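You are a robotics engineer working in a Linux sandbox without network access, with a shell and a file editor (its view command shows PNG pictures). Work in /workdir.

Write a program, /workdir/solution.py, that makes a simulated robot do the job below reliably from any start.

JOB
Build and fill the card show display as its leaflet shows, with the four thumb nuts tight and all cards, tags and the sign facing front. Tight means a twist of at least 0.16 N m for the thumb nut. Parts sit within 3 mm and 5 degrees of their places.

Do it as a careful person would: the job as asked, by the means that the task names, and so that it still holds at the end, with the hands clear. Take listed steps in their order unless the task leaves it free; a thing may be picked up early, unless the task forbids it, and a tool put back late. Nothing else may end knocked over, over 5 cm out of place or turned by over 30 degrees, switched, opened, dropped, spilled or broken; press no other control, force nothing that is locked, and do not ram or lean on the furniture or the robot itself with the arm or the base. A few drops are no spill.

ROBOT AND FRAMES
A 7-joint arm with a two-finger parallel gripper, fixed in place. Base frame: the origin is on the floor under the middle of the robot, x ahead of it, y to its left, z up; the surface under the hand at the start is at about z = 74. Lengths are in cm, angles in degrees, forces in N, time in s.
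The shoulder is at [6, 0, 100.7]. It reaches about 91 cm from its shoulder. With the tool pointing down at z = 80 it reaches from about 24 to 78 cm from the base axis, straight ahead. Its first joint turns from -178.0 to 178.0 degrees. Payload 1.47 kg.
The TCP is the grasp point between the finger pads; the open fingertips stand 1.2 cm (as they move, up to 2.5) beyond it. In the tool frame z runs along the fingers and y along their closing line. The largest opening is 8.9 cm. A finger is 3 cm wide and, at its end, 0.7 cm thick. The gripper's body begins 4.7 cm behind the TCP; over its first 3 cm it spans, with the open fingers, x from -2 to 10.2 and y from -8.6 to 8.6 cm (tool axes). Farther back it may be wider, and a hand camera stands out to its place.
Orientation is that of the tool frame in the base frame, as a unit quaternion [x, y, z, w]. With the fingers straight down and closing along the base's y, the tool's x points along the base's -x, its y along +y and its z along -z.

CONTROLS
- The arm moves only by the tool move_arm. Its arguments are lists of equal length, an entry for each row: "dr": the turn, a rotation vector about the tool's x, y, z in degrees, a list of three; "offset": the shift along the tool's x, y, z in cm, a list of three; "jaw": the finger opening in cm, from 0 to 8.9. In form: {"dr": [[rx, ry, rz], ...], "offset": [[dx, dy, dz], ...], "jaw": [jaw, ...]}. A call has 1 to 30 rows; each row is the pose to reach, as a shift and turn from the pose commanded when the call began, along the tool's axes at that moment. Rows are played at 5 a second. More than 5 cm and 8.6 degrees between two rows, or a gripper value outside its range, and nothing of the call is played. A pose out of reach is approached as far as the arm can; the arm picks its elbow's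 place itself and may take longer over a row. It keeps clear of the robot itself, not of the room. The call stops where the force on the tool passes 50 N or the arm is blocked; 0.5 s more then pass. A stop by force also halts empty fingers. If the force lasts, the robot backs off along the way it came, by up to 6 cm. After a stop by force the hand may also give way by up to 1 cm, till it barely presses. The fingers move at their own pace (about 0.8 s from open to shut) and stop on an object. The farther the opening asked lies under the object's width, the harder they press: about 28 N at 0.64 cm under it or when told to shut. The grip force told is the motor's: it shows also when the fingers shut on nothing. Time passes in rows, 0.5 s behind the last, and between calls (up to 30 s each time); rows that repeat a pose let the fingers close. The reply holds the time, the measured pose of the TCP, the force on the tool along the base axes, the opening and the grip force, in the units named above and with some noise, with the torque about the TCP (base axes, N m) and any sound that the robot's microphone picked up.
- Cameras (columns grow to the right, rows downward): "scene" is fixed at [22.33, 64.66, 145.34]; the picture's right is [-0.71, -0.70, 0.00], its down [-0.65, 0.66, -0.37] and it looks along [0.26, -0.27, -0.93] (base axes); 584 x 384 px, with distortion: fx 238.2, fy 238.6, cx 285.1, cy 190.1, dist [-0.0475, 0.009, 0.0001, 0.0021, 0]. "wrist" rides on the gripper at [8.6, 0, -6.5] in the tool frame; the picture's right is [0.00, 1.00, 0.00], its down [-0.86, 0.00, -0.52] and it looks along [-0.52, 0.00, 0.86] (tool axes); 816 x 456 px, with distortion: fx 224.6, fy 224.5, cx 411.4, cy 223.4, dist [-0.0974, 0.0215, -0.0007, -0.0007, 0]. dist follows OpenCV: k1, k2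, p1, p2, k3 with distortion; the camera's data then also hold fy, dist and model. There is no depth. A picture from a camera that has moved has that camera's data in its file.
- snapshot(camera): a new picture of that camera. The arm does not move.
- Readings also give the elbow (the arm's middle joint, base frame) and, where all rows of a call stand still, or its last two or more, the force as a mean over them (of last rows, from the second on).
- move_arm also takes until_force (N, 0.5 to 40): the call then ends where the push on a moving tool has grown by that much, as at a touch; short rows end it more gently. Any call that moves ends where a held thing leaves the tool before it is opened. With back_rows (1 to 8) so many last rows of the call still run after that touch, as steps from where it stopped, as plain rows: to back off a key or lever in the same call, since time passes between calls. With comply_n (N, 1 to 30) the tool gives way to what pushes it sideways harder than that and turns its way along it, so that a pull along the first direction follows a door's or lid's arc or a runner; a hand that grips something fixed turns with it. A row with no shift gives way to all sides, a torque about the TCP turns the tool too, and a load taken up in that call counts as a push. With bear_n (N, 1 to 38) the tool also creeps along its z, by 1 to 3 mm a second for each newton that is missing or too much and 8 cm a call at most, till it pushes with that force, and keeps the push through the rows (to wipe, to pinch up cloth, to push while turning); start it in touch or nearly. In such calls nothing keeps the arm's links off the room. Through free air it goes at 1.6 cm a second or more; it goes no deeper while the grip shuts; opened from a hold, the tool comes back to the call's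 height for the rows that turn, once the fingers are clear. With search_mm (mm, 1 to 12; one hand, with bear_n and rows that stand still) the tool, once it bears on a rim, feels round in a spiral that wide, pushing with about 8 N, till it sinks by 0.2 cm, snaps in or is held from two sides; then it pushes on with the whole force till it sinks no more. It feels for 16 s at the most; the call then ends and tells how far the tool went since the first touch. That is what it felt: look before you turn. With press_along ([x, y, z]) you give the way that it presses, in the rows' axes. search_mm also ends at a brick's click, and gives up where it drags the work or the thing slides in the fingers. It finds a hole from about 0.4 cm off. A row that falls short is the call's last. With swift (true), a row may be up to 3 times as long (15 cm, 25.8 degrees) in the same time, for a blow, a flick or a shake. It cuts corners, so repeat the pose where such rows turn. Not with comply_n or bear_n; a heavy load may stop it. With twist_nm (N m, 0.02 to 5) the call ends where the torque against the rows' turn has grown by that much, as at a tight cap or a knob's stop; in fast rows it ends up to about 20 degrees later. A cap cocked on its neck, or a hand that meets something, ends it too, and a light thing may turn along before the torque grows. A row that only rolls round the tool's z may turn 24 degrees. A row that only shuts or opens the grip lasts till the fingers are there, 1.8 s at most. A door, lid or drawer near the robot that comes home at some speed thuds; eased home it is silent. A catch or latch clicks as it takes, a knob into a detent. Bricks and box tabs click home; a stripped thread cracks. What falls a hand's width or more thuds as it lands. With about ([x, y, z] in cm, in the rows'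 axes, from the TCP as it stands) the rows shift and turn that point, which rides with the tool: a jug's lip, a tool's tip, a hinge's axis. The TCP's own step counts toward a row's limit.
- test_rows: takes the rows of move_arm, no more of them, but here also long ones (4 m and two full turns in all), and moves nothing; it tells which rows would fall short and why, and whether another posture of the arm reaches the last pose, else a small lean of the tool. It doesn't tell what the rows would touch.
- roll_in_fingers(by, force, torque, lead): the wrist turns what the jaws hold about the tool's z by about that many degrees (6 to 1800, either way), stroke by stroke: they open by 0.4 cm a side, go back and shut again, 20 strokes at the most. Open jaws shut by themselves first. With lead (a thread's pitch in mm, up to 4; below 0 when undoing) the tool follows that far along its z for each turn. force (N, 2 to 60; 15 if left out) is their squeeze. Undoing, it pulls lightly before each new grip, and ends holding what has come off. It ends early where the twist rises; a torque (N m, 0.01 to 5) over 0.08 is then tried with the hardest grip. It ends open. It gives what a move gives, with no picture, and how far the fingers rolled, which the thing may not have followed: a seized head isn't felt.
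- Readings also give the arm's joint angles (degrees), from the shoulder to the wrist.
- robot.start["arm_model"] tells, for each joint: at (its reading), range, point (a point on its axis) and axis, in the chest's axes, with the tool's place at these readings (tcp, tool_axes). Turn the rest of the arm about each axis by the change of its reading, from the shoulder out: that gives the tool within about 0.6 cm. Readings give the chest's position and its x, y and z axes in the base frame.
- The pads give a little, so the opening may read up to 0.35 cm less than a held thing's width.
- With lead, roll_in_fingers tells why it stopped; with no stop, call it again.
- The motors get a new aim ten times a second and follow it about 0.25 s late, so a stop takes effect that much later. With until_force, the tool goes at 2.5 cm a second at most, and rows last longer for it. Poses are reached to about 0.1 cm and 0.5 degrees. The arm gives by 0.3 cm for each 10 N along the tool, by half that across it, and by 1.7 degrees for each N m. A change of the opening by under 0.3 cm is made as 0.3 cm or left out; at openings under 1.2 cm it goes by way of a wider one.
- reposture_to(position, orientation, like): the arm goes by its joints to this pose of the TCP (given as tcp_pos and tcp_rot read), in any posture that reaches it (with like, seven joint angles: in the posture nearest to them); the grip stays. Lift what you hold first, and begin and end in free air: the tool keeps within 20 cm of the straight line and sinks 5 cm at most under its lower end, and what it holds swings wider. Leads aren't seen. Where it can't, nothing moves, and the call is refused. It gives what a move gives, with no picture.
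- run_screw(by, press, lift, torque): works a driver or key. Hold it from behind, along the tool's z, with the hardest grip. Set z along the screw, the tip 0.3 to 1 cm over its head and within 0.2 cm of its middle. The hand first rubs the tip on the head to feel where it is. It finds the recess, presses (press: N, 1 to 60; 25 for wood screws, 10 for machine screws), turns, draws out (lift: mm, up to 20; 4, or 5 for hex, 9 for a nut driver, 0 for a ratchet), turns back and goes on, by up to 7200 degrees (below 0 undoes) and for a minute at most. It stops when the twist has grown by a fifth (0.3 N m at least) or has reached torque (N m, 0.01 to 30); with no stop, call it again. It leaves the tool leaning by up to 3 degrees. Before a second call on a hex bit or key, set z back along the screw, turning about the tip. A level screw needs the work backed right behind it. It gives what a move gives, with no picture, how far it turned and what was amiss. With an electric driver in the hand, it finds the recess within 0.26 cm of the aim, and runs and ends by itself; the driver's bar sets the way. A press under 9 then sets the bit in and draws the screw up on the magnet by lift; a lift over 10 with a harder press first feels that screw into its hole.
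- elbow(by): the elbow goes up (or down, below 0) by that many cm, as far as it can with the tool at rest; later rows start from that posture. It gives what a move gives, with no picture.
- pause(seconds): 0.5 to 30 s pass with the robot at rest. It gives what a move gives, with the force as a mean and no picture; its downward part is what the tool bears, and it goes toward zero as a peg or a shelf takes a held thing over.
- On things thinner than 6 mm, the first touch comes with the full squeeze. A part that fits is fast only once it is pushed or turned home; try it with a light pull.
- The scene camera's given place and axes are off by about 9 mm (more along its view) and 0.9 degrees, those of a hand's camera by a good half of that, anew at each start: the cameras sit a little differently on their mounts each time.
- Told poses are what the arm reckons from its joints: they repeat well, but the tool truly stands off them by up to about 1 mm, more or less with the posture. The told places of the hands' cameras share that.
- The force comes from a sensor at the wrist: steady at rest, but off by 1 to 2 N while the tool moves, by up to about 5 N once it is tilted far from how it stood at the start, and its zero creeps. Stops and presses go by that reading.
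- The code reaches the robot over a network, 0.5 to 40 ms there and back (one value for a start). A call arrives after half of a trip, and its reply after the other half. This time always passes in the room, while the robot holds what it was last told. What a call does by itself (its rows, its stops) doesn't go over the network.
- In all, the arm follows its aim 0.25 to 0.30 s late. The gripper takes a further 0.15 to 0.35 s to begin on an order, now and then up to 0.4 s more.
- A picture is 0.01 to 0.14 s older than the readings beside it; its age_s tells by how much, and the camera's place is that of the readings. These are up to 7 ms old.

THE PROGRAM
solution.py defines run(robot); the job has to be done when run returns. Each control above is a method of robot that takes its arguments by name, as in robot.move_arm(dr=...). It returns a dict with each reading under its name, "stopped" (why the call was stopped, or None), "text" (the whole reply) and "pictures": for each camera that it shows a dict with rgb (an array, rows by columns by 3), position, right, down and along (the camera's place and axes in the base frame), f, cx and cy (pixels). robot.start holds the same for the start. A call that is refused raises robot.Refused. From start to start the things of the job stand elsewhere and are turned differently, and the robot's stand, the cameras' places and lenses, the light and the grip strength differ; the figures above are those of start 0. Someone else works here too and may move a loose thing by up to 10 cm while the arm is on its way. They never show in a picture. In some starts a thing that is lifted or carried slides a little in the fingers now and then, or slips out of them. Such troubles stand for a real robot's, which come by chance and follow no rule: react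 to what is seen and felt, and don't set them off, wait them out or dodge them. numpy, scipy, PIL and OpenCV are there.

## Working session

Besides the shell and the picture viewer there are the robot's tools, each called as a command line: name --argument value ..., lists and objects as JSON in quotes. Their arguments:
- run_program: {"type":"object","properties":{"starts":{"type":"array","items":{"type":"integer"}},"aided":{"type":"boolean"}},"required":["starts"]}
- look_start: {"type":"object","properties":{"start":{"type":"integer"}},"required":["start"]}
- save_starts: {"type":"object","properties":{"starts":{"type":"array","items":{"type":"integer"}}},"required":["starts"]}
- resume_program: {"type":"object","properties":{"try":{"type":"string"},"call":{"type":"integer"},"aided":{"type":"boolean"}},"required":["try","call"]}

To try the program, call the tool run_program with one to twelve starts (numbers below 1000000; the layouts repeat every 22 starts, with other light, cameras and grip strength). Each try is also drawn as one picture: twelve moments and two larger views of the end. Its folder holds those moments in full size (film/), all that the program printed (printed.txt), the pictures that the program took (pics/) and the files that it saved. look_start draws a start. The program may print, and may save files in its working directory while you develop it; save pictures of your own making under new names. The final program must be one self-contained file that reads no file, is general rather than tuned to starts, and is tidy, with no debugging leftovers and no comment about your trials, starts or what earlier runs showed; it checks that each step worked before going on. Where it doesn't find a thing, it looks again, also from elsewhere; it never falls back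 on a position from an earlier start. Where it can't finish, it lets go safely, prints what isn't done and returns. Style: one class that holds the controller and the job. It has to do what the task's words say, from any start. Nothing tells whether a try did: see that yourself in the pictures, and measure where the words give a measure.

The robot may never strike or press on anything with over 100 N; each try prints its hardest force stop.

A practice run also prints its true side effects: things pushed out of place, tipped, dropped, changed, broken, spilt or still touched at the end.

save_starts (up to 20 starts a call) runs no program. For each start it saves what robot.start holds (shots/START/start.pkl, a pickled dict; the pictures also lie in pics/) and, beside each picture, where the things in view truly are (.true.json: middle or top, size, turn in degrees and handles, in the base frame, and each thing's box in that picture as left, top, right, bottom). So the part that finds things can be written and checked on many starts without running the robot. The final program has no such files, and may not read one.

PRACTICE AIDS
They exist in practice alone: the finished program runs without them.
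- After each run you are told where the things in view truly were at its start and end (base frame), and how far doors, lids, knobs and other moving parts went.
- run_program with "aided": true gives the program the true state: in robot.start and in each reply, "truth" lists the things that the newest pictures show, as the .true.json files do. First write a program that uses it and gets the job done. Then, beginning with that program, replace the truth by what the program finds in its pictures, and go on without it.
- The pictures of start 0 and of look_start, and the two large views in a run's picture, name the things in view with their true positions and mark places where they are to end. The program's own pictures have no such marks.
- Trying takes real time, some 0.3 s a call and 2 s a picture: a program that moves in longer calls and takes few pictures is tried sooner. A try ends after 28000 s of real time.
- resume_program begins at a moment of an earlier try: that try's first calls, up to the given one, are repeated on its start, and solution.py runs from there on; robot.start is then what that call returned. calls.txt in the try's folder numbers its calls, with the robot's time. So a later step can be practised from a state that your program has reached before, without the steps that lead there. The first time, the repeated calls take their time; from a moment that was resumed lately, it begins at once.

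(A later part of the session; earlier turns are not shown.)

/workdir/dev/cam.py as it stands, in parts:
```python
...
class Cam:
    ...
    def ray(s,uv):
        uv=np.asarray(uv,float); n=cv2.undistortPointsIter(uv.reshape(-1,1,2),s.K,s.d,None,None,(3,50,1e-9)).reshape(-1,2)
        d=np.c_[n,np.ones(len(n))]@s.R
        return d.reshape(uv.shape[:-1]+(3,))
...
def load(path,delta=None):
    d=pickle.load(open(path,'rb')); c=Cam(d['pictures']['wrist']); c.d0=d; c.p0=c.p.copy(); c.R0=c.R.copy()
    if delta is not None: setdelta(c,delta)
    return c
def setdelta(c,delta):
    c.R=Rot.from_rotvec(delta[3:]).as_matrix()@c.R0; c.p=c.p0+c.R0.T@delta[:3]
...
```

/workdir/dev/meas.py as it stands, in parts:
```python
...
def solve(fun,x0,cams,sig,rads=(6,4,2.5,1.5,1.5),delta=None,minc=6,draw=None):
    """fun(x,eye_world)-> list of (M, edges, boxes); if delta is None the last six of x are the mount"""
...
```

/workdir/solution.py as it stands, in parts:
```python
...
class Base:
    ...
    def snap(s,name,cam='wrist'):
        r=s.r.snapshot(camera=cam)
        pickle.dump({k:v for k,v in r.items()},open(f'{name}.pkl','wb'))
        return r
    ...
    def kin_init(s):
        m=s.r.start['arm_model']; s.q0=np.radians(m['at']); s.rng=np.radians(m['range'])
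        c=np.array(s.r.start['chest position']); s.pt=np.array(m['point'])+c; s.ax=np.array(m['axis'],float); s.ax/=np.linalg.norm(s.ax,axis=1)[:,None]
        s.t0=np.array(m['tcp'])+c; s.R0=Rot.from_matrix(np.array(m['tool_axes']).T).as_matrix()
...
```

View /workdir/view/a.png

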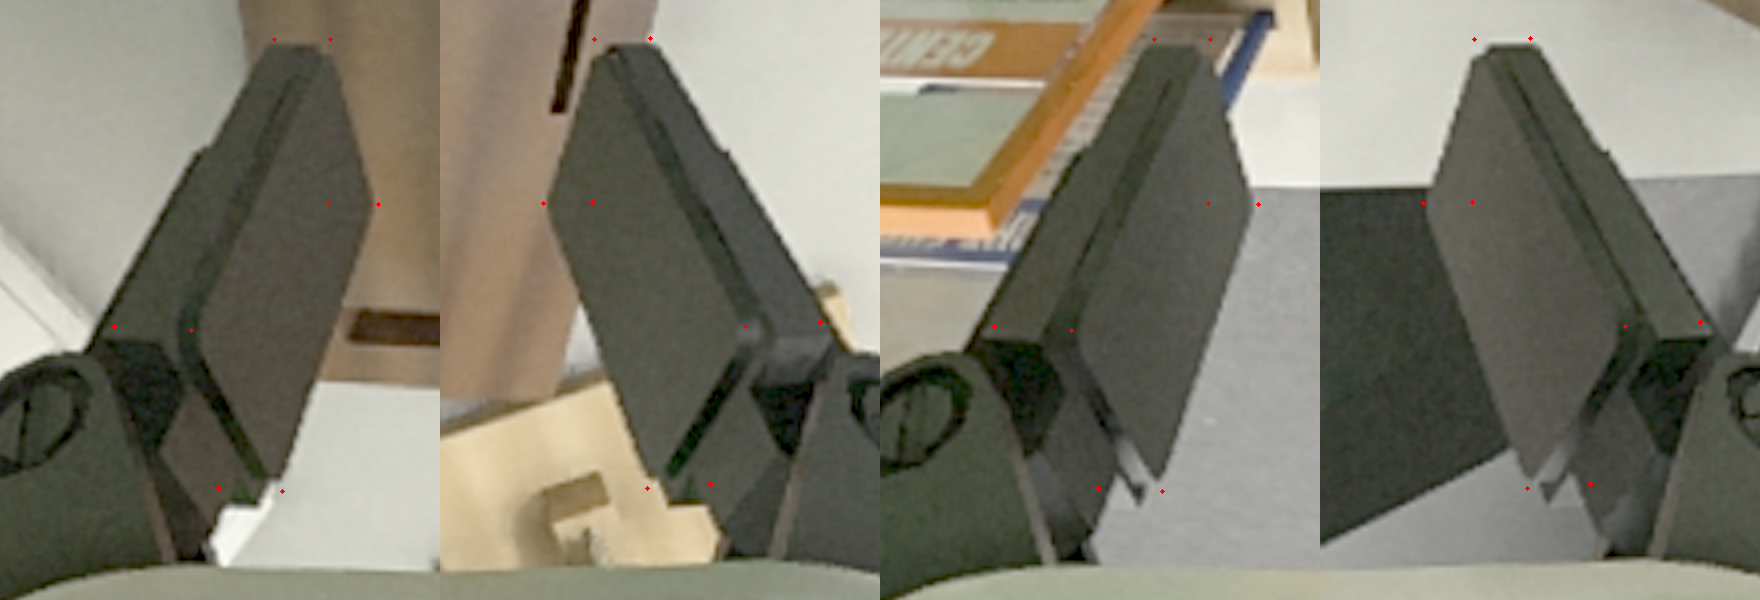

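```bash
cd /workdir; cat > dev/m4.py <<'E'
from meas import *
np.set_printoptions(precision=3,suppress=True,linewidth=150)
d=np.load('dev/delta0.npy')
cams=[load(f'runs/004_start0/leaf{n}.pkl') for n in (0,1,4)]+[load(f'runs/005_start0/{n}.pkl') for n in ('c0','k2','p1')]
for c in cams: setdelta(c,d)
def tri(obs):
    A=0;b=0
    for c,uv in obs:
        r=c.ray(uv); r/=np.linalg.norm(r); M=np.eye(3)-np.outer(r,r); A=A+M; b=b+M@c.p
    return np.linalg.solve(A,b)
c0=cams[3]
print(tri([(cams[0],[249,85]),(c0,[159,717-456])]),tri([(cams[0],[601,87]),(c0,[314,716-456])]),tri([(cams[0],[261,329]),(c0,[165,833-456])]),tri([(cams[0],[586,330]),(c0,[316,840-456])]))
E
python3 dev/m4.py
```

```text
[77.307 38.261 74.189] [44.864 66.537 73.952] [ 86.624  49.711 100.527] [ 54.858  76.544 100.305]
```

```bash
cd /workdir; mkdir -p src; cat > src/10_head.py <<'E'
"""Builds and fills the card show display as its leaflet shows.

Lengths are in cm, angles in degrees, poses are 4 x 4 matrices. Every part is a small model of
edges and boxes. Its origin is the middle of its foot, x runs along it, z is up, and its front
faces -y. The models are fitted to pictures of the hand camera, both where the parts stand and
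while they are held, so each part is aimed at its seat from what one picture shows of the two.
"""
import itertools
from types import SimpleNamespace

import cv2
import numpy as np
from numpy.linalg import inv, norm
from scipy import fft
from scipy.optimize import linear_sum_assignment
from scipy.spatial.transform import Rotation

X, Y, Z = np.eye(3)

OPEN = 8.9
TABLE = 74.0
SURVEY_HEIGHT = 110.0
ARM_SPAN = 64.0
TRAY_TOP = 0.9
PLINTH_TOP = 2.2
SLOT_DEPTH = 1.6
SIDE_DEPTH = 1.6
HOLDER_DEPTH = {"side": 1.2, "card": 1.6, "tag": 1.2, "sign": 1.2}

SIZES = {
    "plinth": (30.0, 20.0, 2.2), "side": (9.0, 1.2, 7.6), "rail": (28.4, 2.8, 2.2),
    "nut": (2.5, 2.5, 1.5), "card": (8.0, 0.6, 13.6), "tag": (3.4, 0.3, 4.2),
    "sign": (11.0, 0.3, 3.0),
}
STUDS = ((-3.0, 3.6), (3.0, 7.6))
STUD_LENGTH = 3.2
STUD_SPAN = 12.8
CARD_HOLDERS = [(-6.2, -11.5 + 4.6 * i) for i in range(6)]
TAG_HOLDERS = [(5.8, -11.5 + 6.0 * i) for i in range(3)]
SIGN_HOLDER = (5.6, 8.5)
SIDE_HOLDERS = [(-2.0, -7.0), (-2.0, 7.0)]
COLOURS = {
    "red card": (190, 35, 40), "blue card": (35, 65, 160), "yellow card": (210, 185, 35),
    "green card": (40, 130, 60), "purple card": (105, 45, 150), "orange card": (210, 105, 35),
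    "teal tag": (50, 165, 150), "pink tag": (225, 115, 165), "white tag": (200, 200, 195),
}

# The leaflet's steps: the part, its kind, what carries it, and its x and y there.
STEPS = (
    ("left side", "side", "plinth", -STUD_SPAN, 4.2),
    ("right side", "side", "plinth", STUD_SPAN, 4.2),
    ("lower rail", "rail", "plinth", 0.0, 1.2),
    ("lower left nut", "nut", "lower rail", -STUD_SPAN, 0.0),
    ("lower right nut", "nut", "lower rail", STUD_SPAN, 0.0),
    ("upper rail", "rail", "plinth", 0.0, 7.2),
    ("upper left nut", "nut", "upper rail", -STUD_SPAN, 0.0),
    ("upper right nut", "nut", "upper rail", STUD_SPAN, 0.0),
    ("teal tag", "tag", "upper rail", 0.0, 0.0),
    ("pink tag", "tag", "lower rail", 0.0, 0.0),
    ("white tag", "tag", "plinth", 0.0, -4.5),
    ("sign", "sign", "plinth", 0.0, -8.2),
    ("blue card", "card", "plinth", 6.5, -4.5),
    ("red card", "card", "plinth", -6.5, -4.5),
    ("green card", "card", "lower rail", 6.5, 0.0),
    ("yellow card", "card", "lower rail", -6.5, 0.0),
    ("orange card", "card", "upper rail", 6.5, 0.0),
    ("purple card", "card", "upper rail", -6.5, 0.0),
)


class DisplayBuilder:
    """The controller and the job. A step that can't go on raises RuntimeError."""

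    def __init__(self, robot):
        self.robot = robot
        self.now = robot.start
        self.jaw = OPEN
        self.table = TABLE
        self.shapes = self.make_shapes()
        self.things = []
        self.named = {}
        self.held = None
        self.grip = None
        self.mount_error = np.eye(4)
        self.read_arm(robot.start)

    # ------------------------------------------------------------------ poses

    @staticmethod
    def pose(x=0.0, y=0.0, z=0.0, yaw=0.0, pitch=0.0, roll=0.0):
        matrix = np.eye(4)
        matrix[:3, :3] = Rotation.from_euler("ZYX", [yaw, pitch, roll], degrees=True).as_matrix()
        matrix[:3, 3] = x, y, z
        return matrix

    @staticmethod
    def twists(steps):
        """Poses for rows of a shift and a rotation vector."""
        steps = np.asarray(steps, float)
        matrices = np.tile(np.eye(4), steps.shape[:-1] + (1, 1))
        matrices[..., :3, :3] = Rotation.from_rotvec(steps[..., 3:], degrees=True).as_matrix()
        matrices[..., :3, 3] = steps[..., :3]
        return matrices

    @staticmethod
    def between(start, goal):
        """The shift and the rotation vector from one pose to another, in the first one's axes."""
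        step = inv(start) @ goal
        return np.r_[step[:3, 3], Rotation.from_matrix(step[:3, :3]).as_rotvec(degrees=True)]

    @staticmethod
    def carry(pose, points):
        return points @ pose[:3, :3].T + pose[:3, 3]

    @staticmethod
    def shifted(pose, shift):
        moved = pose.copy()
        moved[:3, 3] += shift
        return moved

    @staticmethod
    def wrap(angle):
        return (angle + 180.0) % 360.0 - 180.0

    @staticmethod
    def yaw_of(pose):
        return np.degrees(np.arctan2(pose[1, 0], pose[0, 0]))

    def hand(self, point, heading, tilt=0.0):
        """A tool pose that points down, the camera facing heading; tilt lifts the camera."""
        return self.pose(*point, heading, tilt) @ self.pose(pitch=180.0)

    @staticmethod
    def heading_of(tool):
        return np.degrees(np.arctan2(-tool[0, 1], tool[1, 1]))

E
cat > src/20_shapes.py <<'E'
    # ------------------------------------------------------------------ models
    # An edge sample is a row of: point, direction, the normals of its two faces, the widths of
    # these faces, and 1 where the first face is known to be the brighter side.

    @staticmethod
    def line(start, end, first, second, widths, bright=0.0):
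        start, end = np.array(start, float), np.array(end, float)
        length = norm(end - start)
        count = int(np.clip(length / 0.3, 1, 8 + length))
        along = 0.5 + ((np.arange(count) + 0.5) / count - 0.5) * max(0.3, 1.0 - 0.2 / length)
        rest = np.r_[(end - start) / length, first, second, widths, bright]
        return np.c_[start + along[:, None] * (end - start), np.tile(rest, (count, 1))]

    def box_edges(self, low, high):
        corners, size, axes = np.array([low, high], float), np.subtract(high, low), np.eye(3)
        edges = []
        for along, a, b in itertools.product(range(3), (0, 1), (0, 1)):
            i, j = (along + 1) % 3, (along + 2) % 3
            ends = corners.copy()
            ends[:, i], ends[:, j] = corners[a, i], corners[b, j]
            edges.append(self.line(*ends, axes[i] * (2 * a - 1), axes[j] * (2 * b - 1),
                                   (size[j], size[i])))
        return np.vstack(edges)

    def slot_edges(self, x, y, z, length, width):
        middle, edges = np.array([x, y, z]), []
        for along, across in ((length * X / 2, width * Y / 2), (width * Y / 2, length * X / 2)):
            for side in (across, -across):
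                edges.append(self.line(middle + side - along, middle + side + along, Z,
                                       -side / norm(side), (9.0, 9.0), 1.0))
        return np.vstack(edges)

    @staticmethod
    def ring_edges(x, z, radius, count, up=1.0, hole=False):
        angles = np.linspace(0.0, 2 * np.pi, count, endpoint=False)
        out = np.c_[np.cos(angles), np.sin(angles), np.zeros(count)]
        return np.c_[out * radius + [x, 0.0, z], np.cross(Z, out), np.tile(up * Z, (count, 1)),
                     -out if hole else out,
                     np.tile([9.0, 9.0, 1.0] if hole else [radius, 1.5, 0.0], (count, 1))]

    def side_edges(self):
        outline = [(-4.5, 0.0), (-4.5, 3.6), (1.5, 3.6), (1.5, 7.6), (4.5, 7.6), (4.5, 0.0)]
        corners = np.array([(x, 0.0, z) for x, z in outline])
        runs = np.roll(corners, -1, axis=0) - corners
        lengths = norm(runs, axis=1)
        normals = np.cross(runs, Y) / lengths[:, None]
        edges = []
        for i, corner in enumerate(corners):
            for face in (Y, -Y):
                edges.append(self.line(corner + 0.6 * face, corner + runs[i] + 0.6 * face,
                                       normals[i], face, (1.2, 3.0)))
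            if i != 2:
                edges.append(self.line(corner - 0.6 * Y, corner + 0.6 * Y, normals[i],
                                       normals[i - 1], (lengths[i], lengths[i - 1])))
        return np.vstack(edges)

    def make_shapes(self):
        """Each kind's edges, solid boxes and round posts (x, foot, top, radius)."""
        def block(size, x=0.0, y=0.0, z=0.0):
            return (x - size[0] / 2, y - size[1] / 2, z), (x + size[0] / 2, y + size[1] / 2, z + size[2])

        def shape(boxes, more=(), posts=(), outline=None):
            edges = [self.box_edges(*box) for box in boxes] if outline is None else [outline]
            return SimpleNamespace(edges=np.vstack(edges + list(more)), posts=posts,
                                   boxes=np.array(boxes, float))

        def row(y):
            return [self.slot_edges(x, y, 2.2, length, width)
                    for x, length, width in ((-6.5, 8.14, 0.74), (0.0, 3.54, 0.42), (6.5, 8.14, 0.74))]

        shapes = {kind: shape([block(SIZES[kind])]) for kind in ("card", "tag", "sign")}
        shapes["plinth"] = shape(
            [block(SIZES["plinth"])],
            row(-4.5) + [self.slot_edges(0.0, -8.2, 2.2, 11.14, 0.42)]
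            + [self.slot_edges(x, 4.2, 2.2, 1.3, 9.1) for x in (-STUD_SPAN, STUD_SPAN)])
        shapes["rail"] = shape(
            [block(SIZES["rail"])],
            row(0.0) + [self.ring_edges(x, 2.2, 0.37, 12, hole=True) for x in (-STUD_SPAN, STUD_SPAN)])
        shapes["side"] = shape(
            [block((9.0, 1.2, 3.6)), block((3.0, 1.2, 7.6), 3.0)]
            + [block((0.5, 0.5, STUD_LENGTH), x, z=z) for x, z in STUDS],
            posts=[(x, z, z + STUD_LENGTH, 0.29) for x, z in STUDS], outline=self.side_edges())
        shapes["nut"] = shape(
            [block((1.8, 1.8, 1.5))],
            [self.ring_edges(0.0, 0.0, 1.25, 28, up=-1.0), self.ring_edges(0.0, 1.5, 0.3, 14, hole=True)],
            posts=[(0.0, 0.0, 1.5, 1.25)], outline=self.ring_edges(0.0, 1.5, 1.25, 28))
        board = block((24.0, 30.0, TRAY_TOP))
        shapes["kit tray"] = shape(
            [board] + [block((2.8, 10.6, 1.2), x, y, TRAY_TOP) for x, y in SIDE_HOLDERS])
        shapes["card tray"] = shape(
            [board, block((10.0, 27.0, 1.6), -6.2, 0.0, TRAY_TOP),
             block((12.4, 1.9, 1.2), *SIGN_HOLDER, TRAY_TOP)]
            + [block((5.0, 1.9, 1.2), x, y, TRAY_TOP) for x, y in TAG_HOLDERS])
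        shapes["leaflet"] = shape([block((42.4, 0.1, 30.0))])
        return shapes

    @staticmethod
    def fingertip(opening):
        """How far the fingertips stand beyond the TCP; the fingers swing on 5.5 cm links."""
        return np.sqrt(5.5 ** 2 - (opening / 2 - 0.9) ** 2) - 3.0

    def hand_boxes(self, opening):
        """The fingers, the gripper's body, the wrist and, last, the camera, in the tool's axes."""
        tip, half = self.fingertip(opening), opening / 2
        boxes = []
        for wide, thick, back, front in ((1.55, 0.75, 1.9, 0.0), (1.55, 1.1, 3.8, 1.9),
                                         (1.9, 2.1, 5.2, 3.6), (1.9, 3.5, 7.0, 5.0)):
            boxes.append(((-wide, half, tip - back), (wide, half + thick, tip - front)))
            boxes.append(((-wide, -half - thick, tip - back), (wide, -half, tip - front)))
        return np.array(boxes + [((-3.9, -5.6, -15.0), (3.9, 5.6, -6.9)),
                                 ((-4.8, -4.8, -29.0), (4.8, 4.8, -15.0)),
                                 ((4.0, -2.8, -11.0), (10.6, 2.8, -4.7))])

    def new_thing(self, kind, pose, name=None):
        return SimpleNamespace(kind=kind, shape=self.shapes[kind], pose=pose, name=name,
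                               carrier=None)

    def add_thing(self, thing, name=None):
        self.things.append(thing)
        if name:
            thing.name = name
            self.named[name] = thing
        return thing

    def standing(self, *but):
        """The known things that are not in the hand."""
        return [t for t in self.things if t is not self.held and all(t is not b for b in but)]

    def solids(self, placed):
        """Middles, axes and half sizes of the boxes of some (boxes, pose) pairs."""
        middles = np.vstack([self.carry(pose, boxes.mean(1)) for boxes, pose in placed])
        axes = np.vstack([np.tile(pose[:3, :3], (len(boxes), 1, 1)) for boxes, pose in placed])
        halves = np.vstack([(boxes[:, 1] - boxes[:, 0]) / 2 for boxes, _ in placed])
        return middles, axes, halves

    def clearance(self, tools, opening, load=None, but=()):
        """The least gap between the hand with its load (boxes, grip) and the known things."""
        slab = np.array([((-150.0, -150.0, -9.0), (150.0, 150.0, 0.0))])
        world = [(t.shape.boxes, t.pose) for t in self.standing(*but)]
        middle, axes, half = self.solids(world + [(slab, self.pose(z=self.table))])
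        own = self.solids([(self.hand_boxes(opening), np.eye(4))] + ([load] if load else []))
        gaps = []
        for tool in tools:
            own_axes = tool[:3, :3] @ own[1]
            apart = middle[None] - self.carry(tool, own[0])[:, None]
            cosines = np.abs(np.einsum("aki,bkj->abij", own_axes, axes))
            first = (np.abs(np.einsum("aki,abk->abi", own_axes, apart)) - own[2][:, None]
                     - np.einsum("abij,bj->abi", cosines, half))
            second = (np.abs(np.einsum("bkj,abk->abj", axes, apart)) - half[None]
                      - np.einsum("abij,ai->abj", cosines, own[2]))
            gaps.append(np.maximum(first.max(2), second.max(2)).min())
        return np.array(gaps)

E
cat > src/30_motion.py <<'E'
    # ------------------------------------------------------------------ the arm

    def read_arm(self, start):
        model, chest = start["arm_model"], np.eye(4)
        chest[:3, :3], chest[:3, 3] = np.transpose(start["chest axes"]), start["chest position"]
        self.rest_angles = np.array(model["at"], float)
        self.joint_points = self.carry(chest, np.array(model["point"], float))
        self.joint_axes = np.array(model["axis"], float) @ chest[:3, :3].T
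        self.joint_axes /= norm(self.joint_axes, axis=1)[:, None]
        tool = self.pose(*model["tcp"])
        tool[:3, :3] = Rotation.from_matrix(np.transpose(model["tool_axes"])).as_matrix()
        self.rest_tool = chest @ tool
        self.shoulder = self.joint_points[1]
        wrist = self.carry(inv(self.rest_tool), self.joint_points[5])
        self.wrist_back, self.wrist_aside = -wrist[2], norm(wrist[:2])

    def forward(self, angles):
        """The tool's pose at these joint angles, and its change per radian of each joint."""
        turns = Rotation.from_rotvec(self.joint_axes * (angles - self.rest_angles)[:, None],
                                     degrees=True).as_matrix()
        chain, points, axes = np.eye(4), [], []
        for turn, point, axis in zip(turns, self.joint_points, self.joint_axes):
            points.append(self.carry(chain, point))
            axes.append(chain[:3, :3] @ axis)
            link = np.eye(4)
            link[:3, :3], link[:3, 3] = turn, point - turn @ point
            chain = chain @ link
        tool, axes = chain @ self.rest_tool, np.array(axes)
        return tool, np.vstack([np.cross(axes, tool[:3, 3] - np.array(points)).T, 30.0 * axes.T])

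    def posture(self, tool):
        """Joint angles for a tool pose with the elbow up, or None."""
        if self.stretch(tool) > ARM_SPAN:
            return None
        angles = np.array([self.bearing(tool), 12.0, 0.0, 105.0, 0.0, 80.0, self.wrist_roll(tool)])
        ease = np.array([1.0, 1.0, 0.05, 1.0, 1.0, 1.0, 1.0])
        for _ in range(60):
            reached, slopes = self.forward(angles)
            turn = Rotation.from_matrix(tool[:3, :3] @ reached[:3, :3].T).as_rotvec()
            miss = np.r_[tool[:3, 3] - reached[:3, 3], 30.0 * turn]
            if norm(miss) < 0.05:
                return self.wrap(angles)
            slopes = slopes * ease
            step = np.degrees(ease * (slopes.T @ np.linalg.solve(slopes @ slopes.T + np.eye(6), miss)))
            angles = angles + step * min(1.0, 15.0 / np.abs(step).max())
            angles[3] = np.clip(angles[3], 30.0, 165.0)
        return None

    def stretch(self, tool):
        """How far the wrist is from the shoulder at a tool pose."""
        x, y, z = (self.shoulder - tool[:3, 3]) @ tool[:3, :3]
        return np.hypot(np.hypot(x, y) - self.wrist_aside, z + self.wrist_back)

    def bearing(self, pose):
        x, y = pose[:2, 3] - self.shoulder[:2]
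        return np.degrees(np.arctan2(y, x))

    def distance(self, pose):
        return norm(pose[:2, 3] - self.shoulder[:2])

    def around(self, bearing, distance, height):
        angle = np.radians(bearing)
        return np.r_[self.shoulder[:2] + distance * np.array([np.cos(angle), np.sin(angle)]), height]

    def wrist_roll(self, tool):
        """About what the last joint reads at a tool pose; it is 0 with the camera facing in."""
        return self.wrap(self.bearing(tool) - self.heading_of(tool) - 180.0)

    def within_reach(self, tool, span=ARM_SPAN - 0.5):
        """The pose, drawn in toward the robot as far as the arm needs."""
        inward = -(self.around(self.bearing(tool), 1.0, 0.0) - self.around(0.0, 0.0, 0.0))
        while self.stretch(tool) > span and self.distance(tool) > 25.0:
            tool = self.shifted(tool, 0.25 * inward)
        return tool

    # ------------------------------------------------------------------ motion

    def tool(self):
        pose = self.pose(*self.now["tcp_pos"])
        pose[:3, :3] = Rotation.from_quat(self.now["tcp_rot"]).as_matrix()
        return pose

    def opening(self):
        return self.now["gripper_width"]

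    def call(self, control, **arguments):
        try:
            reply = getattr(self.robot, control)(**arguments)
        except self.robot.Refused as refusal:
            raise RuntimeError(f"{control} was refused: {refusal}") from refusal
        if "tcp_pos" in reply:
            self.now = reply
        return reply

    def rows(self, steps, **options):
        """Plays rows of a shift and a turn; tells whether something stopped them."""
        steps = np.asarray(steps, float)
        reply = self.call("move_arm", offset=steps[:, :3].tolist(), dr=steps[:, 3:].tolist(),
                          jaw=[float(self.jaw)] * len(steps), **options)
        return bool(reply["stopped"])

    def follow(self, way, **options):
        """Moves through closely spaced poses; tells whether something stopped the arm."""
        way = list(way) + [way[-1]]
        while way:
            start, steps = self.tool(), []
            while way and len(steps) < 30:
                step = self.between(start, way[0])
                last = steps[-1] if steps else np.zeros(6)
                if steps and norm(step[3:]) > 150.0:
                    break
                excess = max(norm((step - last)[:3]) / 4.5, norm((step - last)[3:]) / 8.2)
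                if excess > 1.0:
                    step = last + (step - last) / np.ceil(excess)
                else:
                    way.pop(0)
                steps.append(step)
            if self.rows(steps, **options):
                return True
            if way and norm(self.between(self.tool(), start @ self.twists(steps[-1]))[:3]) > 3.0:
                return True
        return False

    def straight(self, start, goal, pace=2.0):
        step = self.between(start, goal)
        count = int(np.ceil(max(norm(step[:3]) / pace, norm(step[3:]) / 6.0, 1.0)))
        return list(start @ self.twists(np.outer(np.arange(1, count + 1) / count, step)))

    def move(self, goal, pace=2.0, **options):
        return self.follow(self.straight(self.tool(), goal, pace), **options)

    def home_in(self, goal, shift=0.025, turn=0.13):
        """Takes out what the arm is off its goal, in free air."""
        for _ in range(5):
            miss = self.between(self.tool(), goal)
            if norm(miss[:3]) < shift and norm(miss[3:]) < turn:
                return
            if self.move(goal):
                raise RuntimeError("the hand met something")
        if norm(self.between(self.tool(), goal)[:3]) > 0.3:
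            raise RuntimeError("the arm doesn't reach its goal")

    def slide(self, shift, pace, **options):
        """Shifts the tool from its commanded pose, so that a contact stays as it is."""
        shift = self.tool()[:3, :3].T @ shift
        count = int(np.clip(np.ceil(norm(shift) / pace), 1, 29))
        parts = np.minimum(np.arange(1, count + 2) / count, 1.0)
        return self.rows(np.outer(parts, np.r_[shift, 0.0, 0.0, 0.0]), **options)

    def set_jaw(self, opening):
        self.jaw = opening
        self.rows(np.zeros((2, 6)))

    def load(self):
        return None if self.held is None else (self.held.shape.boxes, self.grip)

    def arc(self, start, goal, turn):
        """Poses round the robot from start to goal while the heading changes by turn."""
        ends = np.array([[self.bearing(p), self.distance(p), p[2, 3]] for p in (start, goal)])
        heading = self.heading_of(start)
        lean = self.pose(yaw=-heading) @ self.shifted(start, -start[:3, 3])
        last_lean = self.pose(yaw=-heading - turn) @ self.shifted(goal, -goal[:3, 3])
        tip = self.between(lean, last_lean)
        length = norm((ends[1] - ends[0]) * [np.radians(ends[:, 1].max()), 1.0, 1.0])
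        count = int(np.ceil(max(length / 3.0, (abs(turn) + norm(tip)) / 7.0, 1.0)))
        return [self.pose(*self.around(*(ends[0] + part * (ends[1] - ends[0]))), heading + part * turn)
                @ lean @ self.twists(part * tip) for part in np.arange(1, count + 1) / count]

    def route(self, goal):
        """The simplest way to goal that keeps the hand and its load clear of the known things."""
        start, angles = self.tool(), self.posture(goal)
        if angles is None:
            raise RuntimeError("a place is out of reach")
        rolls = [joint + self.wrap(self.wrist_roll(tool) - joint)
                 for tool, joint in ((start, self.now["joint angles"][6]), (goal, angles[6]))]
        turn = self.bearing(goal) - self.bearing(start) - (rolls[1] - rolls[0])
        opening = max(self.jaw, self.opening())
        end_gaps = self.clearance([start, goal], opening, self.load())
        options = itertools.product((0.0, 4.0, 9.0, 14.0, 20.0, 26.0), *[(0.0, 7.0, -7.0, 14.0, -14.0)] * 2)
        best = None
        for rise, *asides in sorted(options, key=lambda o: o[0] + 1.5 * (abs(o[1]) + abs(o[2]))):
            height = max(start[2, 3], goal[2, 3]) + rise
            if height > 122.0 and rise:
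                continue
            first, last = [self.shifted(tool, aside * self.pose(yaw=self.heading_of(tool))[:3, 0])
                           for tool, aside in zip((start, goal), asides)]
            stops = [start, first] + [self.shifted(p, (height - p[2, 3]) * Z) for p in (first, last)]
            stops = [start] + [self.within_reach(p, ARM_SPAN) for p in stops[1:] + [last]] + [goal]
            way = []
            for leg, (a, b) in enumerate(zip(stops, stops[1:])):
                if leg == 2:
                    way += self.arc(a, b, turn)
                elif norm(a - b) > 0.01:
                    way += self.straight(a, b, 2.5) + [b] * (leg < 2)
            way = [self.within_reach(p, ARM_SPAN) for p in way]
            points = np.array([p[:3, 3] for p in way])
            wanted = np.minimum.reduce([np.full(len(way), 2.0)] + [
                gap - 0.15 + 0.1 * norm(points - tool[:3, 3], axis=1)
                for gap, tool in zip(end_gaps, (start, goal))])
            gaps = self.clearance(way, opening, self.load())
            lack = (wanted - gaps).max()
            if lack <= 0.0:
                return way
            if gaps.min() > min(0.5, end_gaps.min() - 0.15) and (best is None or lack < best[0]):
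                best = lack, way
        if best is None:
            raise RuntimeError("no free way to the next place")
        return best[1]

    def travel(self, goal):
        if self.follow(self.route(goal)):
            raise RuntimeError("the arm was stopped on its way")
        self.home_in(goal, 0.25, 1.0)

    def unwind(self, bearing):
        """Puts the arm in its plain elbow-up posture, high above the table."""
        start = self.tool()
        self.move(self.within_reach(self.shifted(start, max(0.0, SURVEY_HEIGHT - start[2, 3]) * Z)), 3.0)
        goal = self.hand(self.around(bearing, 50.0, SURVEY_HEIGHT), bearing + 180.0, 20.0)
        self.call("reposture_to", position=goal[:3, 3].tolist(), like=self.posture(goal).tolist(),
                  orientation=Rotation.from_matrix(goal[:3, :3]).as_quat().tolist())

E
cat > src/40_vision.py <<'E'
    # ------------------------------------------------------------------ pictures

    def look(self):
        """A picture of the hand camera, taken at rest."""
        self.call("pause", seconds=0.5)
        return self.make_view(self.call("snapshot", camera="wrist")["pictures"]["wrist"])

    def make_view(self, picture):
        told = self.pose(*picture["position"])
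        told[:3, :3] = Rotation.from_matrix(
            np.transpose([picture[axis] for axis in ("right", "down", "along")])).as_matrix()
        image = cv2.GaussianBlur(np.asarray(picture["rgb"], np.float32), (0, 0), 0.6)
        grain = np.median(norm(image[1:, ::4] - image[:-1, ::4], axis=2))
        return SimpleNamespace(
            told=told, image=image, faint=max(4.0, 2.2 * grain), edge_maps={},
            focal=np.array([picture["f"], picture.get("fy", picture["f"])]),
            middle=np.array([picture["cx"], picture["cy"]]), dist=picture.get("dist", np.zeros(5)),
            tool=self.tool(), opening=self.opening(), held=self.held, grip=self.grip)

    def camera(self, view):
        return view.told @ self.mount_error

    def project(self, view, points):
        """Pixels of points; those beside or behind the camera land far outside the picture."""
        local = self.carry(inv(self.camera(view)), points)
        depth = np.maximum(local[..., 2], 1e-6)
        x, y = local[..., 0] / depth, local[..., 1] / depth
        k1, k2, p1, p2, k3 = view.dist
        r2 = np.minimum(x * x + y * y, 5.0)
        scale = 1.0 + r2 * (k1 + r2 * (k2 + r2 * k3))
        bent = np.stack([x * scale + 2 * p1 * x * y + p2 * (r2 + 2 * x * x),
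                         y * scale + p1 * (r2 + 2 * y * y) + 2 * p2 * x * y], -1)
        return np.where((r2 < 5.0)[..., None], bent * view.focal + view.middle, -1e4)

    @staticmethod
    def sample(image, pixels):
        pixels = np.asarray(pixels, np.float32)
        return cv2.remap(image, pixels[..., 0], pixels[..., 1], cv2.INTER_LINEAR)

    def hidden(self, view, points, thing):
        """Which points the hand, the thing itself or other known things hide."""
        placed = [(self.hand_boxes(view.opening)[:-1], view.tool), (thing.shape.boxes, thing.pose)]
        placed += [(t.shape.boxes, view.tool @ view.grip if t is view.held else t.pose)
                   for t in self.things if t is not thing]
        middle, axes, half = self.solids(placed)
        half = half - 0.03
        half[:len(placed[0][0])] += [0.15, 0.06, 0.15]
        eye = np.einsum("bki,bk->bi", axes, self.camera(view)[:3, 3] - middle)[:, None]
        rays = (points[None] - middle[:, None]) @ axes - eye
        rays[np.abs(rays) < 1e-9] = 1e-9
        near, far = (-half[:, None] - eye) / rays, (half[:, None] - eye) / rays
        enter, leave = np.minimum(near, far).max(2), np.maximum(near, far).min(2)
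        return ((enter < leave) & (enter < 1.0) & (enter > 0.0)).any(0)

    def seen_edges(self, thing, view):
        """A thing's edge samples that a view shows: points, pixels, normals and bright sides."""
        eye = self.carry(inv(thing.pose), self.camera(view)[:3, 3])
        edges = [thing.shape.edges]
        for x, foot, top, radius in thing.shape.posts:
            toward = (eye - x * X) * [1.0, 1.0, 0.0]
            span = max(norm(toward), 1.01 * radius)
            toward, cosine = toward / span, radius / span
            for side in (1.0, -1.0):
                rim = x * X + radius * (cosine * toward
                                        + side * np.sqrt(1 - cosine ** 2) * np.cross(Z, toward))
                edges.append(self.line(rim + foot * Z, rim + top * Z, toward, -toward, (9.0, 9.0)))
        edges = np.vstack(edges)
        sight = eye - edges[:, :3]
        span = norm(sight, axis=1)
        facing = np.c_[(sight * edges[:, 6:9]).sum(1), (sight * edges[:, 9:12]).sum(1)] / span[:, None]
        thin = (facing * edges[:, 12:14]).min(1) * view.focal[0] / span < 2.5
        endwise = np.abs((sight * edges[:, 3:6]).sum(1)) / span > 0.985
        edges = edges[(facing.max(1) > 0.02) & ~((facing.min(1) > 0.0) & thin) & ~endwise]
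        points = self.carry(thing.pose, edges[:, :3])
        pixels = self.project(view, points)
        keep = ((pixels > 4.0) & (pixels < np.array(view.image.shape[1::-1]) - 5.0)).all(1)
        keep[keep] = ~self.hidden(view, points[keep], thing)
        edges, points, pixels = edges[keep], points[keep], pixels[keep]
        along = self.project(view, points + 0.01 * edges[:, 3:6] @ thing.pose[:3, :3].T) - pixels
        normals = along[:, ::-1] * [-1.0, 1.0] / np.maximum(norm(along, axis=1), 1e-9)[:, None]
        outward = self.project(view, points + 0.01 * edges[:, 9:12] @ thing.pose[:3, :3].T) - pixels
        return points, pixels, normals, -np.sign((outward * normals).sum(1)) * edges[:, 14]

    def nearest_edges(self, view, pixels, normals, bright, radius):
        """How far along each normal the picture has an edge, and that edge's contrast."""
        steps = np.arange(-radius - 1.0, radius + 1.01, 0.25)
        lines = pixels[:, None] + steps[None, :, None] * normals[:, None]
        along = (normals[:, ::-1] * [-1.0, 1.0])[:, None]
        profiles = sum(self.sample(view.image, lines + k * along) for k in (-1.0, 0.0, 1.0)) / 3.0
        slopes, steps = profiles[:, 4:] - profiles[:, :-4], steps[2:-2]
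        contrast = norm(slopes, axis=2) * (slopes.sum(2) * bright[:, None] >= 0.0)
        inner = contrast[:, 1:-1]
        peaks = inner * ((inner >= contrast[:, 2:]) & (inner > contrast[:, :-2]))
        best = (np.sqrt(peaks) * np.exp(-0.85 * (steps[1:-1] / radius) ** 2)).argmax(1)
        index = np.arange(len(best))
        before, peak, after = (contrast[index, best + k] for k in range(3))
        nudge = np.clip(0.5 * (before - after) / np.minimum(before - 2 * peak + after, -1e-6), -0.5, 0.5)
        return steps[best + 1] + 0.25 * nudge, peaks[index, best]

    @staticmethod
    def edge_field(image, faint, blur):
        """Edge strength (at most 1) and doubled edge direction, as two channels."""
        gx, gy = (cv2.Sobel(image, cv2.CV_32F, *order, scale=0.125) for order in ((1, 0), (0, 1)))
        xx, yy, xy = (cv2.GaussianBlur(product.sum(2), (0, 0), 0.7) for product in (gx * gx, gy * gy, gx * gy))
        field = np.dstack([xx - yy, 2 * xy]) / (xx + yy + (1.5 * faint) ** 2)[..., None]
        return cv2.GaussianBlur(field.astype(np.float32), (0, 0), blur)

    # ------------------------------------------------------------------ fitting

    def sweep(self, thing, views, reach, count, about=None, blur=1.0):
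        """Moves a thing to the best pose on a grid of shifts and turns of the frame about."""
        about = thing.pose if about is None else about
        grid = [np.linspace(-r, r, n) if r else [0.0] for r, n in zip(reach, count)]
        steps = np.stack(np.meshgrid(*grid, indexing="ij"), -1).reshape(-1, 6)
        moves = about @ self.twists(steps) @ inv(about)
        score, total = np.zeros(len(moves)), 1
        for view in views:
            points, _, normals, _ = self.seen_edges(thing, view)
            skip = 1 + len(points) // 150
            points, normals = points[::skip], normals[::skip]
            if blur not in view.edge_maps:
                view.edge_maps[blur] = self.edge_field(view.image, view.faint, blur)
            doubled = np.c_[normals[:, 0] ** 2 - normals[:, 1] ** 2, 2 * normals.prod(1)]
            total += len(points)
            for first in range(0, len(moves) * bool(len(points)), 2000):
                part = moves[first:first + 2000]
                moved = points @ part[:, :3, :3].transpose(0, 2, 1) + part[:, None, :3, 3]
                found = self.sample(view.edge_maps[blur], self.project(view, moved))
                score[first:first + 2000] += (found * doubled).sum((1, 2))
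        score = score / total - 0.01 * norm(steps / np.maximum(reach, 1e-6), axis=1)
        thing.pose = moves[score.argmax()] @ thing.pose

    def fit(self, thing, views, spread, about=None, radii=(2.5, 1.5, 1.5), calibrate=False):
        """Fits a thing's pose to its edges; spread is how far it may be off in the frame about."""
        about = thing.pose.copy() if about is None else about
        spread = np.r_[spread, [0.8] * 3 * calibrate, [1.0] * 3 * calibrate]
        first_pose, first_error, state = thing.pose, self.mount_error, np.zeros(len(spread))
        for radius in radii:
            slopes, misses, weights = [np.zeros((0, len(state)))], [[]], [[]]
            for view in views:
                points, pixels, normals, bright = self.seen_edges(thing, view)
                if not len(points):
                    continue
                offsets, contrast = self.nearest_edges(view, pixels, normals, bright, radius)
                pull = np.stack([((self.project(view, points + 0.01 * axis) - pixels) * normals).sum(1)
                                 for axis in (X, Y, Z)], 1) / 0.01
                columns = []
                for frame, sign in [(about, 1.0)] + [(self.camera(view), -1.0)] * calibrate:
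                    local, arm = sign * pull @ frame[:3, :3], self.carry(inv(frame), points)
                    columns += [local, np.radians(np.cross(arm, local))]
                slopes.append(np.hstack(columns))
                misses.append(offsets)
                weights.append((contrast > view.faint) * np.minimum(1.0, contrast / 25.0) / 0.6 ** 2)
            slopes, misses, weights = np.vstack(slopes), np.hstack(misses), np.hstack(weights)
            step = np.zeros(len(state))
            for softness in (0.6, 0.35, 0.25):
                trust = weights / (1.0 + ((misses - slopes @ step) / (softness * radius)) ** 2)
                step = np.linalg.solve(slopes.T @ (slopes * trust[:, None]) + np.diag(spread ** -2.0),
                                       slopes.T @ (trust * misses) - state / spread ** 2)
            state += step
            thing.pose = about @ self.twists(state[:6]) @ inv(about) @ first_pose
            if calibrate:
                self.mount_error = first_error @ self.twists(state[6:])
        return self.support(thing, views)

    def support(self, thing, views):
        """The share of a thing's visible edges that the pictures bear out."""
        found, total = 0.0, 0
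        for view in views:
            points, pixels, normals, bright = self.seen_edges(thing, view)
            if len(points):
                offsets, contrast = self.nearest_edges(view, pixels, normals, bright, 1.5)
                _, crosswise = self.nearest_edges(view, pixels, normals[:, ::-1] * [-1.0, 1.0],
                                                  0.0 * bright, 0.5)
                found += ((np.abs(offsets) < 0.8) & (contrast > np.maximum(view.faint, 1.5 * crosswise))).sum()
                total += len(points)
        return found / max(total, 20)

    def spots(self, shape, foot, views, middle, radius, turns, cell, count):
        """The likeliest poses of a shape that stands at height foot, from its top's edges."""
        top = shape.boxes[0, 1, 2]
        edges = shape.edges[(np.abs(shape.edges[:, 2] - top) < 0.01) & (np.abs(shape.edges[:, 5]) < 0.1)]
        size = fft.next_fast_len(int(2 * (radius + norm(edges[:, :2], axis=1).max()) / cell) + 2)
        ticks = (np.arange(2 * size) - size - 0.5) * cell / 2
        ground = np.stack(np.broadcast_arrays(middle[0] + ticks[None], middle[1] + ticks[:, None],
                                              foot + top), -1)
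        spectra = []
        for view in views:
            pixels = self.project(view, ground)
            inside = self.sample(np.ones(view.image.shape[:2], np.float32), pixels) > 0.99
            field = self.edge_field(self.sample(view.image, pixels), view.faint, 1.2)
            field *= cv2.erode(inside.astype(np.uint8), np.ones((9, 9), np.uint8))[..., None]
            field = cv2.resize(field, (size, size), interpolation=cv2.INTER_AREA)
            spectra.append(fft.fft2(field[..., 0] + 1j * field[..., 1]))
        best, best_turn = np.full((size, size), -1.0), np.zeros((size, size))
        for turn in turns:
            turned = self.pose(yaw=turn)[:2, :2].T
            cells = np.rint(edges[:, :2] @ turned / cell).astype(int) % size
            template = np.zeros((size, size), np.complex64)
            np.add.at(template, (cells[:, 1], cells[:, 0]), -((edges[:, 3:5] @ turned) @ [1, 1j]) ** 2)
            template = np.conj(fft.fft2(template))
            for spectrum in spectra:
                score = fft.ifft2(spectrum * template).real
                best_turn[score > best] = turn
                best = np.maximum(best, score)
        ticks = (np.arange(size) - size / 2) * cell
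        best[np.hypot(ticks[None], ticks[:, None]) > radius] = -1.0
        poses = []
        for _ in range(count):
            row, column = np.unravel_index(best.argmax(), best.shape)
            poses.append(self.pose(middle[0] + ticks[column], middle[1] + ticks[row], foot,
                                   best_turn[row, column]))
            best[np.hypot(ticks[None] - ticks[column], ticks[:, None] - ticks[row]) < 5 * cell] = -1.0
        return poses

    def settle(self, thing, views, slack=0.6, turn=3.0):
        """Refits an upright thing that is within slack and turn of where it is thought to be."""
        count = 2 * int(np.ceil(slack / 0.15)) + 1
        self.sweep(thing, views, (slack, slack, 0, 0, 0, turn), (count, count, 1, 1, 1, 2 * int(turn) + 1))
        return self.fit(thing, views, (0.3, 0.3, 0.04, 0.1, 0.1, 2.0))

E
cat > dev/build.sh <<'E'
#!/bin/bash
# usage: build.sh [extra dev file]
cd /workdir; cat src/*.py > dev/main.py
if [ -n "$1" ]; then cat dev/main.py dev/debug.py "$@" > solution.py; else cp dev/main.py solution.py; fi
python3 -c "import ast;ast.parse(open('solution.py').read())"
E
chmod +x dev/build.sh
cat > dev/debug.py <<'E'


import pickle, time, os, sys, traceback
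class Dbg(DisplayBuilder):
    nview=0
    def log(s,*a):
        with open('log.txt','a') as f: print('[%.0f]'%s.now['clock'],*[np.array2string(x,precision=2,suppress_small=True,max_line_width=250) if isinstance(x,np.ndarray) else (round(float(x),3) if isinstance(x,(float,np.floating)) else x) for x in a],file=f)
    ncall=0
    def call(s,control,**a):
        try: r=super().call(control,**a)
        except RuntimeError as e:
            with open('rec.pkl','ab') as f: pickle.dump((control,a,str(e)),f)
            raise
        s.ncall+=1
        with open('rec.pkl','ab') as f:
            if s.ncall==1: pickle.dump(dict(s.robot.start),f)
            pickle.dump((control,a,dict(r)),f)
        with open('calls.log','a') as f:
            print(s.ncall,control,sys._getframe(2).f_code.co_name,{k:(v if k not in('dr','offset','jaw') else (len(v),np.round(v[-1],2).tolist())) for k,v in a.items()},'|',' ; '.join(l for l in r['text'].split('\n') if not l.startswith(('chest','elbow','joints allow'))),file=f)
        return r
E
cat > dev/off.py <<'E'
import sys,pickle,json,time; sys.path.insert(0,'/workdir/dev')
import os; os.system('cat /workdir/src/*.py > /workdir/dev/main.py')
from main import *
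np.set_printoptions(precision=2,suppress=True,linewidth=200)
class Fake:
    class Refused(Exception): pass
    def __init__(s,st): s.start=st
MOUNT=np.eye(4); MOUNT[:3,:3]=np.array([[0,1,0],[-.856,0,-.517],[-.517,0,.856]]).T; MOUNT[:3,3]=[8.625,0,-6.455]
def mk(s): return DisplayBuilder(Fake(pickle.load(open(f'/workdir/shots/{s%22}/start.pkl','rb'))))
def vw(b,path):
    v=b.make_view(pickle.load(open(path,'rb'))['pictures']['wrist']); v.tool=v.told@inv(MOUNT); return v
def truth(s):
    th={}
    for c in ('scene','wrist'):
        for t in json.load(open(f'/workdir/shots/{s%22}/pics/000_{c}.true.json'))['things']: th[(t['name'],tuple(t['centre']))]=t
    return list(th.values())
def draw(b,view,things,size=(800,450),crop=None):
    U=[];G=[]
    for t in things:
        P,uv,n,br=b.seen_edges(t,view)
        if len(P):
            o,c=b.nearest_edges(view,uv,n,br,1.5); U.append(uv); G.append((abs(o)<.8)&(c>view.faint))
    U=np.vstack(U+[np.zeros((0,2))]);G=np.hstack(G+[[]])
    lo,hi=(np.maximum(U.min(0)-12,0),np.minimum(U.max(0)+12,[816,456])) if len(U) and crop is None else (np.array([0,0]),np.array([816,456])) if crop in (None,'all') else (np.array(crop[:2]),np.array(crop[2:]))
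    k=min(size[0]/(hi[0]-lo[0]),size[1]/(hi[1]-lo[1]))
    im=cv2.warpAffine(np.clip(view.image[...,::-1],0,255).astype(np.uint8),np.array([[k,0,-k*lo[0]],[0,k,-k*lo[1]]],float),size,flags=cv2.INTER_CUBIC)
    for a,g in zip(U,G): cv2.circle(im,tuple(np.round((a-lo)*k).astype(int)),1,(0,255,0) if g else (0,0,255),-1)
    return im
def sheet(ims,cols=2,name='a'):
    ims=list(ims)
    while len(ims)%cols: ims.append(ims[0]*0)
    cv2.imwrite(f'/workdir/view/{name}.png',np.vstack([np.hstack(ims[i:i+cols]) for i in range(0,len(ims),cols)]))
E
cat > dev/t.py <<'E'
from off import *
for s in range(11):
    b=mk(s); V=[vw(b,f'runs/006_start{s}/{n}.pkl') for n in('s-25','s25','s75')]; T=truth(s); t0=time.time()
    tp=[t for t in T if 'plinth' in t['name']][0]
    out=[]
    for p in b.spots(b.shapes['plinth'],74,V,(42,20),55,range(0,360,4),.4,3):
        for flip in (0,180):
            t=b.new_thing('plinth',p@b.pose(yaw=flip)); v=max(V,key=lambda v:len(b.seen_edges(t,v)[0])/norm(v.told[:3,3]-p[:3,3]))
            b.settle(t,[v],.9); sc=b.fit(t,[v],(.5,.5,.5,.7,.7,2))
            out.append((round(sc,2),np.round(t.pose[:2,3]-tp['centre'][:2],1).tolist(),round(b.wrap(b.yaw_of(t.pose)-tp['yaw']))))
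    print(s,round(time.time()-t0,1),[round(v.faint,1) for v in V],[(float(a),c,d) for a,c,d in sorted(out)[::-1][:4]])
E
python3 dev/t.py
```

```text
0 1.0 [np.float32(4.2), 4.0, 4.0] [(0.89, [-0.2, -0.1], 0), (0.61, [0.5, -1.7], 0), (0.57, [-0.3, 1.0], -1), (0.42, [-0.2, -0.1], -180)]
1 1.0 [4.0, 4.0, 4.0] [(0.97, [-0.2, 0.5], 0), (0.56, [-1.4, 1.7], 0), (0.45, [-0.2, 0.5], 180), (0.34, [-1.4, 1.8], -180)]
2 1.0 [4.0, 4.0, 4.0] [(0.98, [0.7, 0.1], 0), (0.62, [1.8, 0.9], 0), (0.53, [20.7, -22.9], -156), (0.43, [0.7, 0.1], -180)]
3 1.1 [np.float32(4.3), np.float32(4.3), np.float32(4.1)] [(0.97, [0.1, -0.1], 0), (0.48, [0.1, -0.1], 180), (0.48, [-1.4, 2.0], 0), (0.43, [5.1, 3.7], 180)]
4 1.2 [np.float32(5.7), np.float32(5.3), np.float32(5.3)] [(0.98, [0.1, 0.7], -1), (0.63, [-0.9, -0.5], -1), (0.57, [1.1, 2.1], -1), (0.39, [0.6, 0.8], 179)]
5 1.3 [4.0, 4.0, 4.0] [(0.83, [0.0, -0.6], 0), (0.63, [-0.0, -0.7], -1), (0.5, [26.0, -19.7], 86), (0.41, [0.8, 0.4], 180)]
6 1.2 [np.float32(4.9), np.float32(4.9), np.float32(5.0)] [(0.89, [0.2, 0.6], 1), (0.52, [1.0, -1.0], 1), (0.38, [0.2, 0.6], -179), (0.36, [23.5, -20.1], 110)]
7 1.0 [np.float32(5.2), np.float32(5.2), np.float32(5.6)] [(0.96, [-0.3, 1.1], 0), (0.61, [-1.9, 1.5], 0), (0.48, [2.5, 0.4], 0), (0.45, [-0.3, 1.1], -180)]
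8 0.9 [4.0, np.float32(4.2), np.float32(4.1)] [(0.91, [0.3, 0.1], -1), (0.55, [-0.5, 0.7], -1), (0.45, [-0.2, -0.0], 180), (0.35, [-0.4, 1.8], 179)]
9 0.9 [4.0, 4.0, 4.0] [(0.96, [-0.6, -0.2], 1), (0.71, [-0.6, 0.0], 1), (0.54, [24.0, -21.8], 107), (0.48, [-0.6, -0.2], -179)]
10 1.1 [np.float32(4.4), np.float32(4.5), np.float32(4.6)] [(0.93, [0.6, 0.5], -1), (0.56, [0.8, 1.1], -1), (0.39, [-4.3, -24.8], 85), (0.37, [1.6, 1.1], 179)]
```

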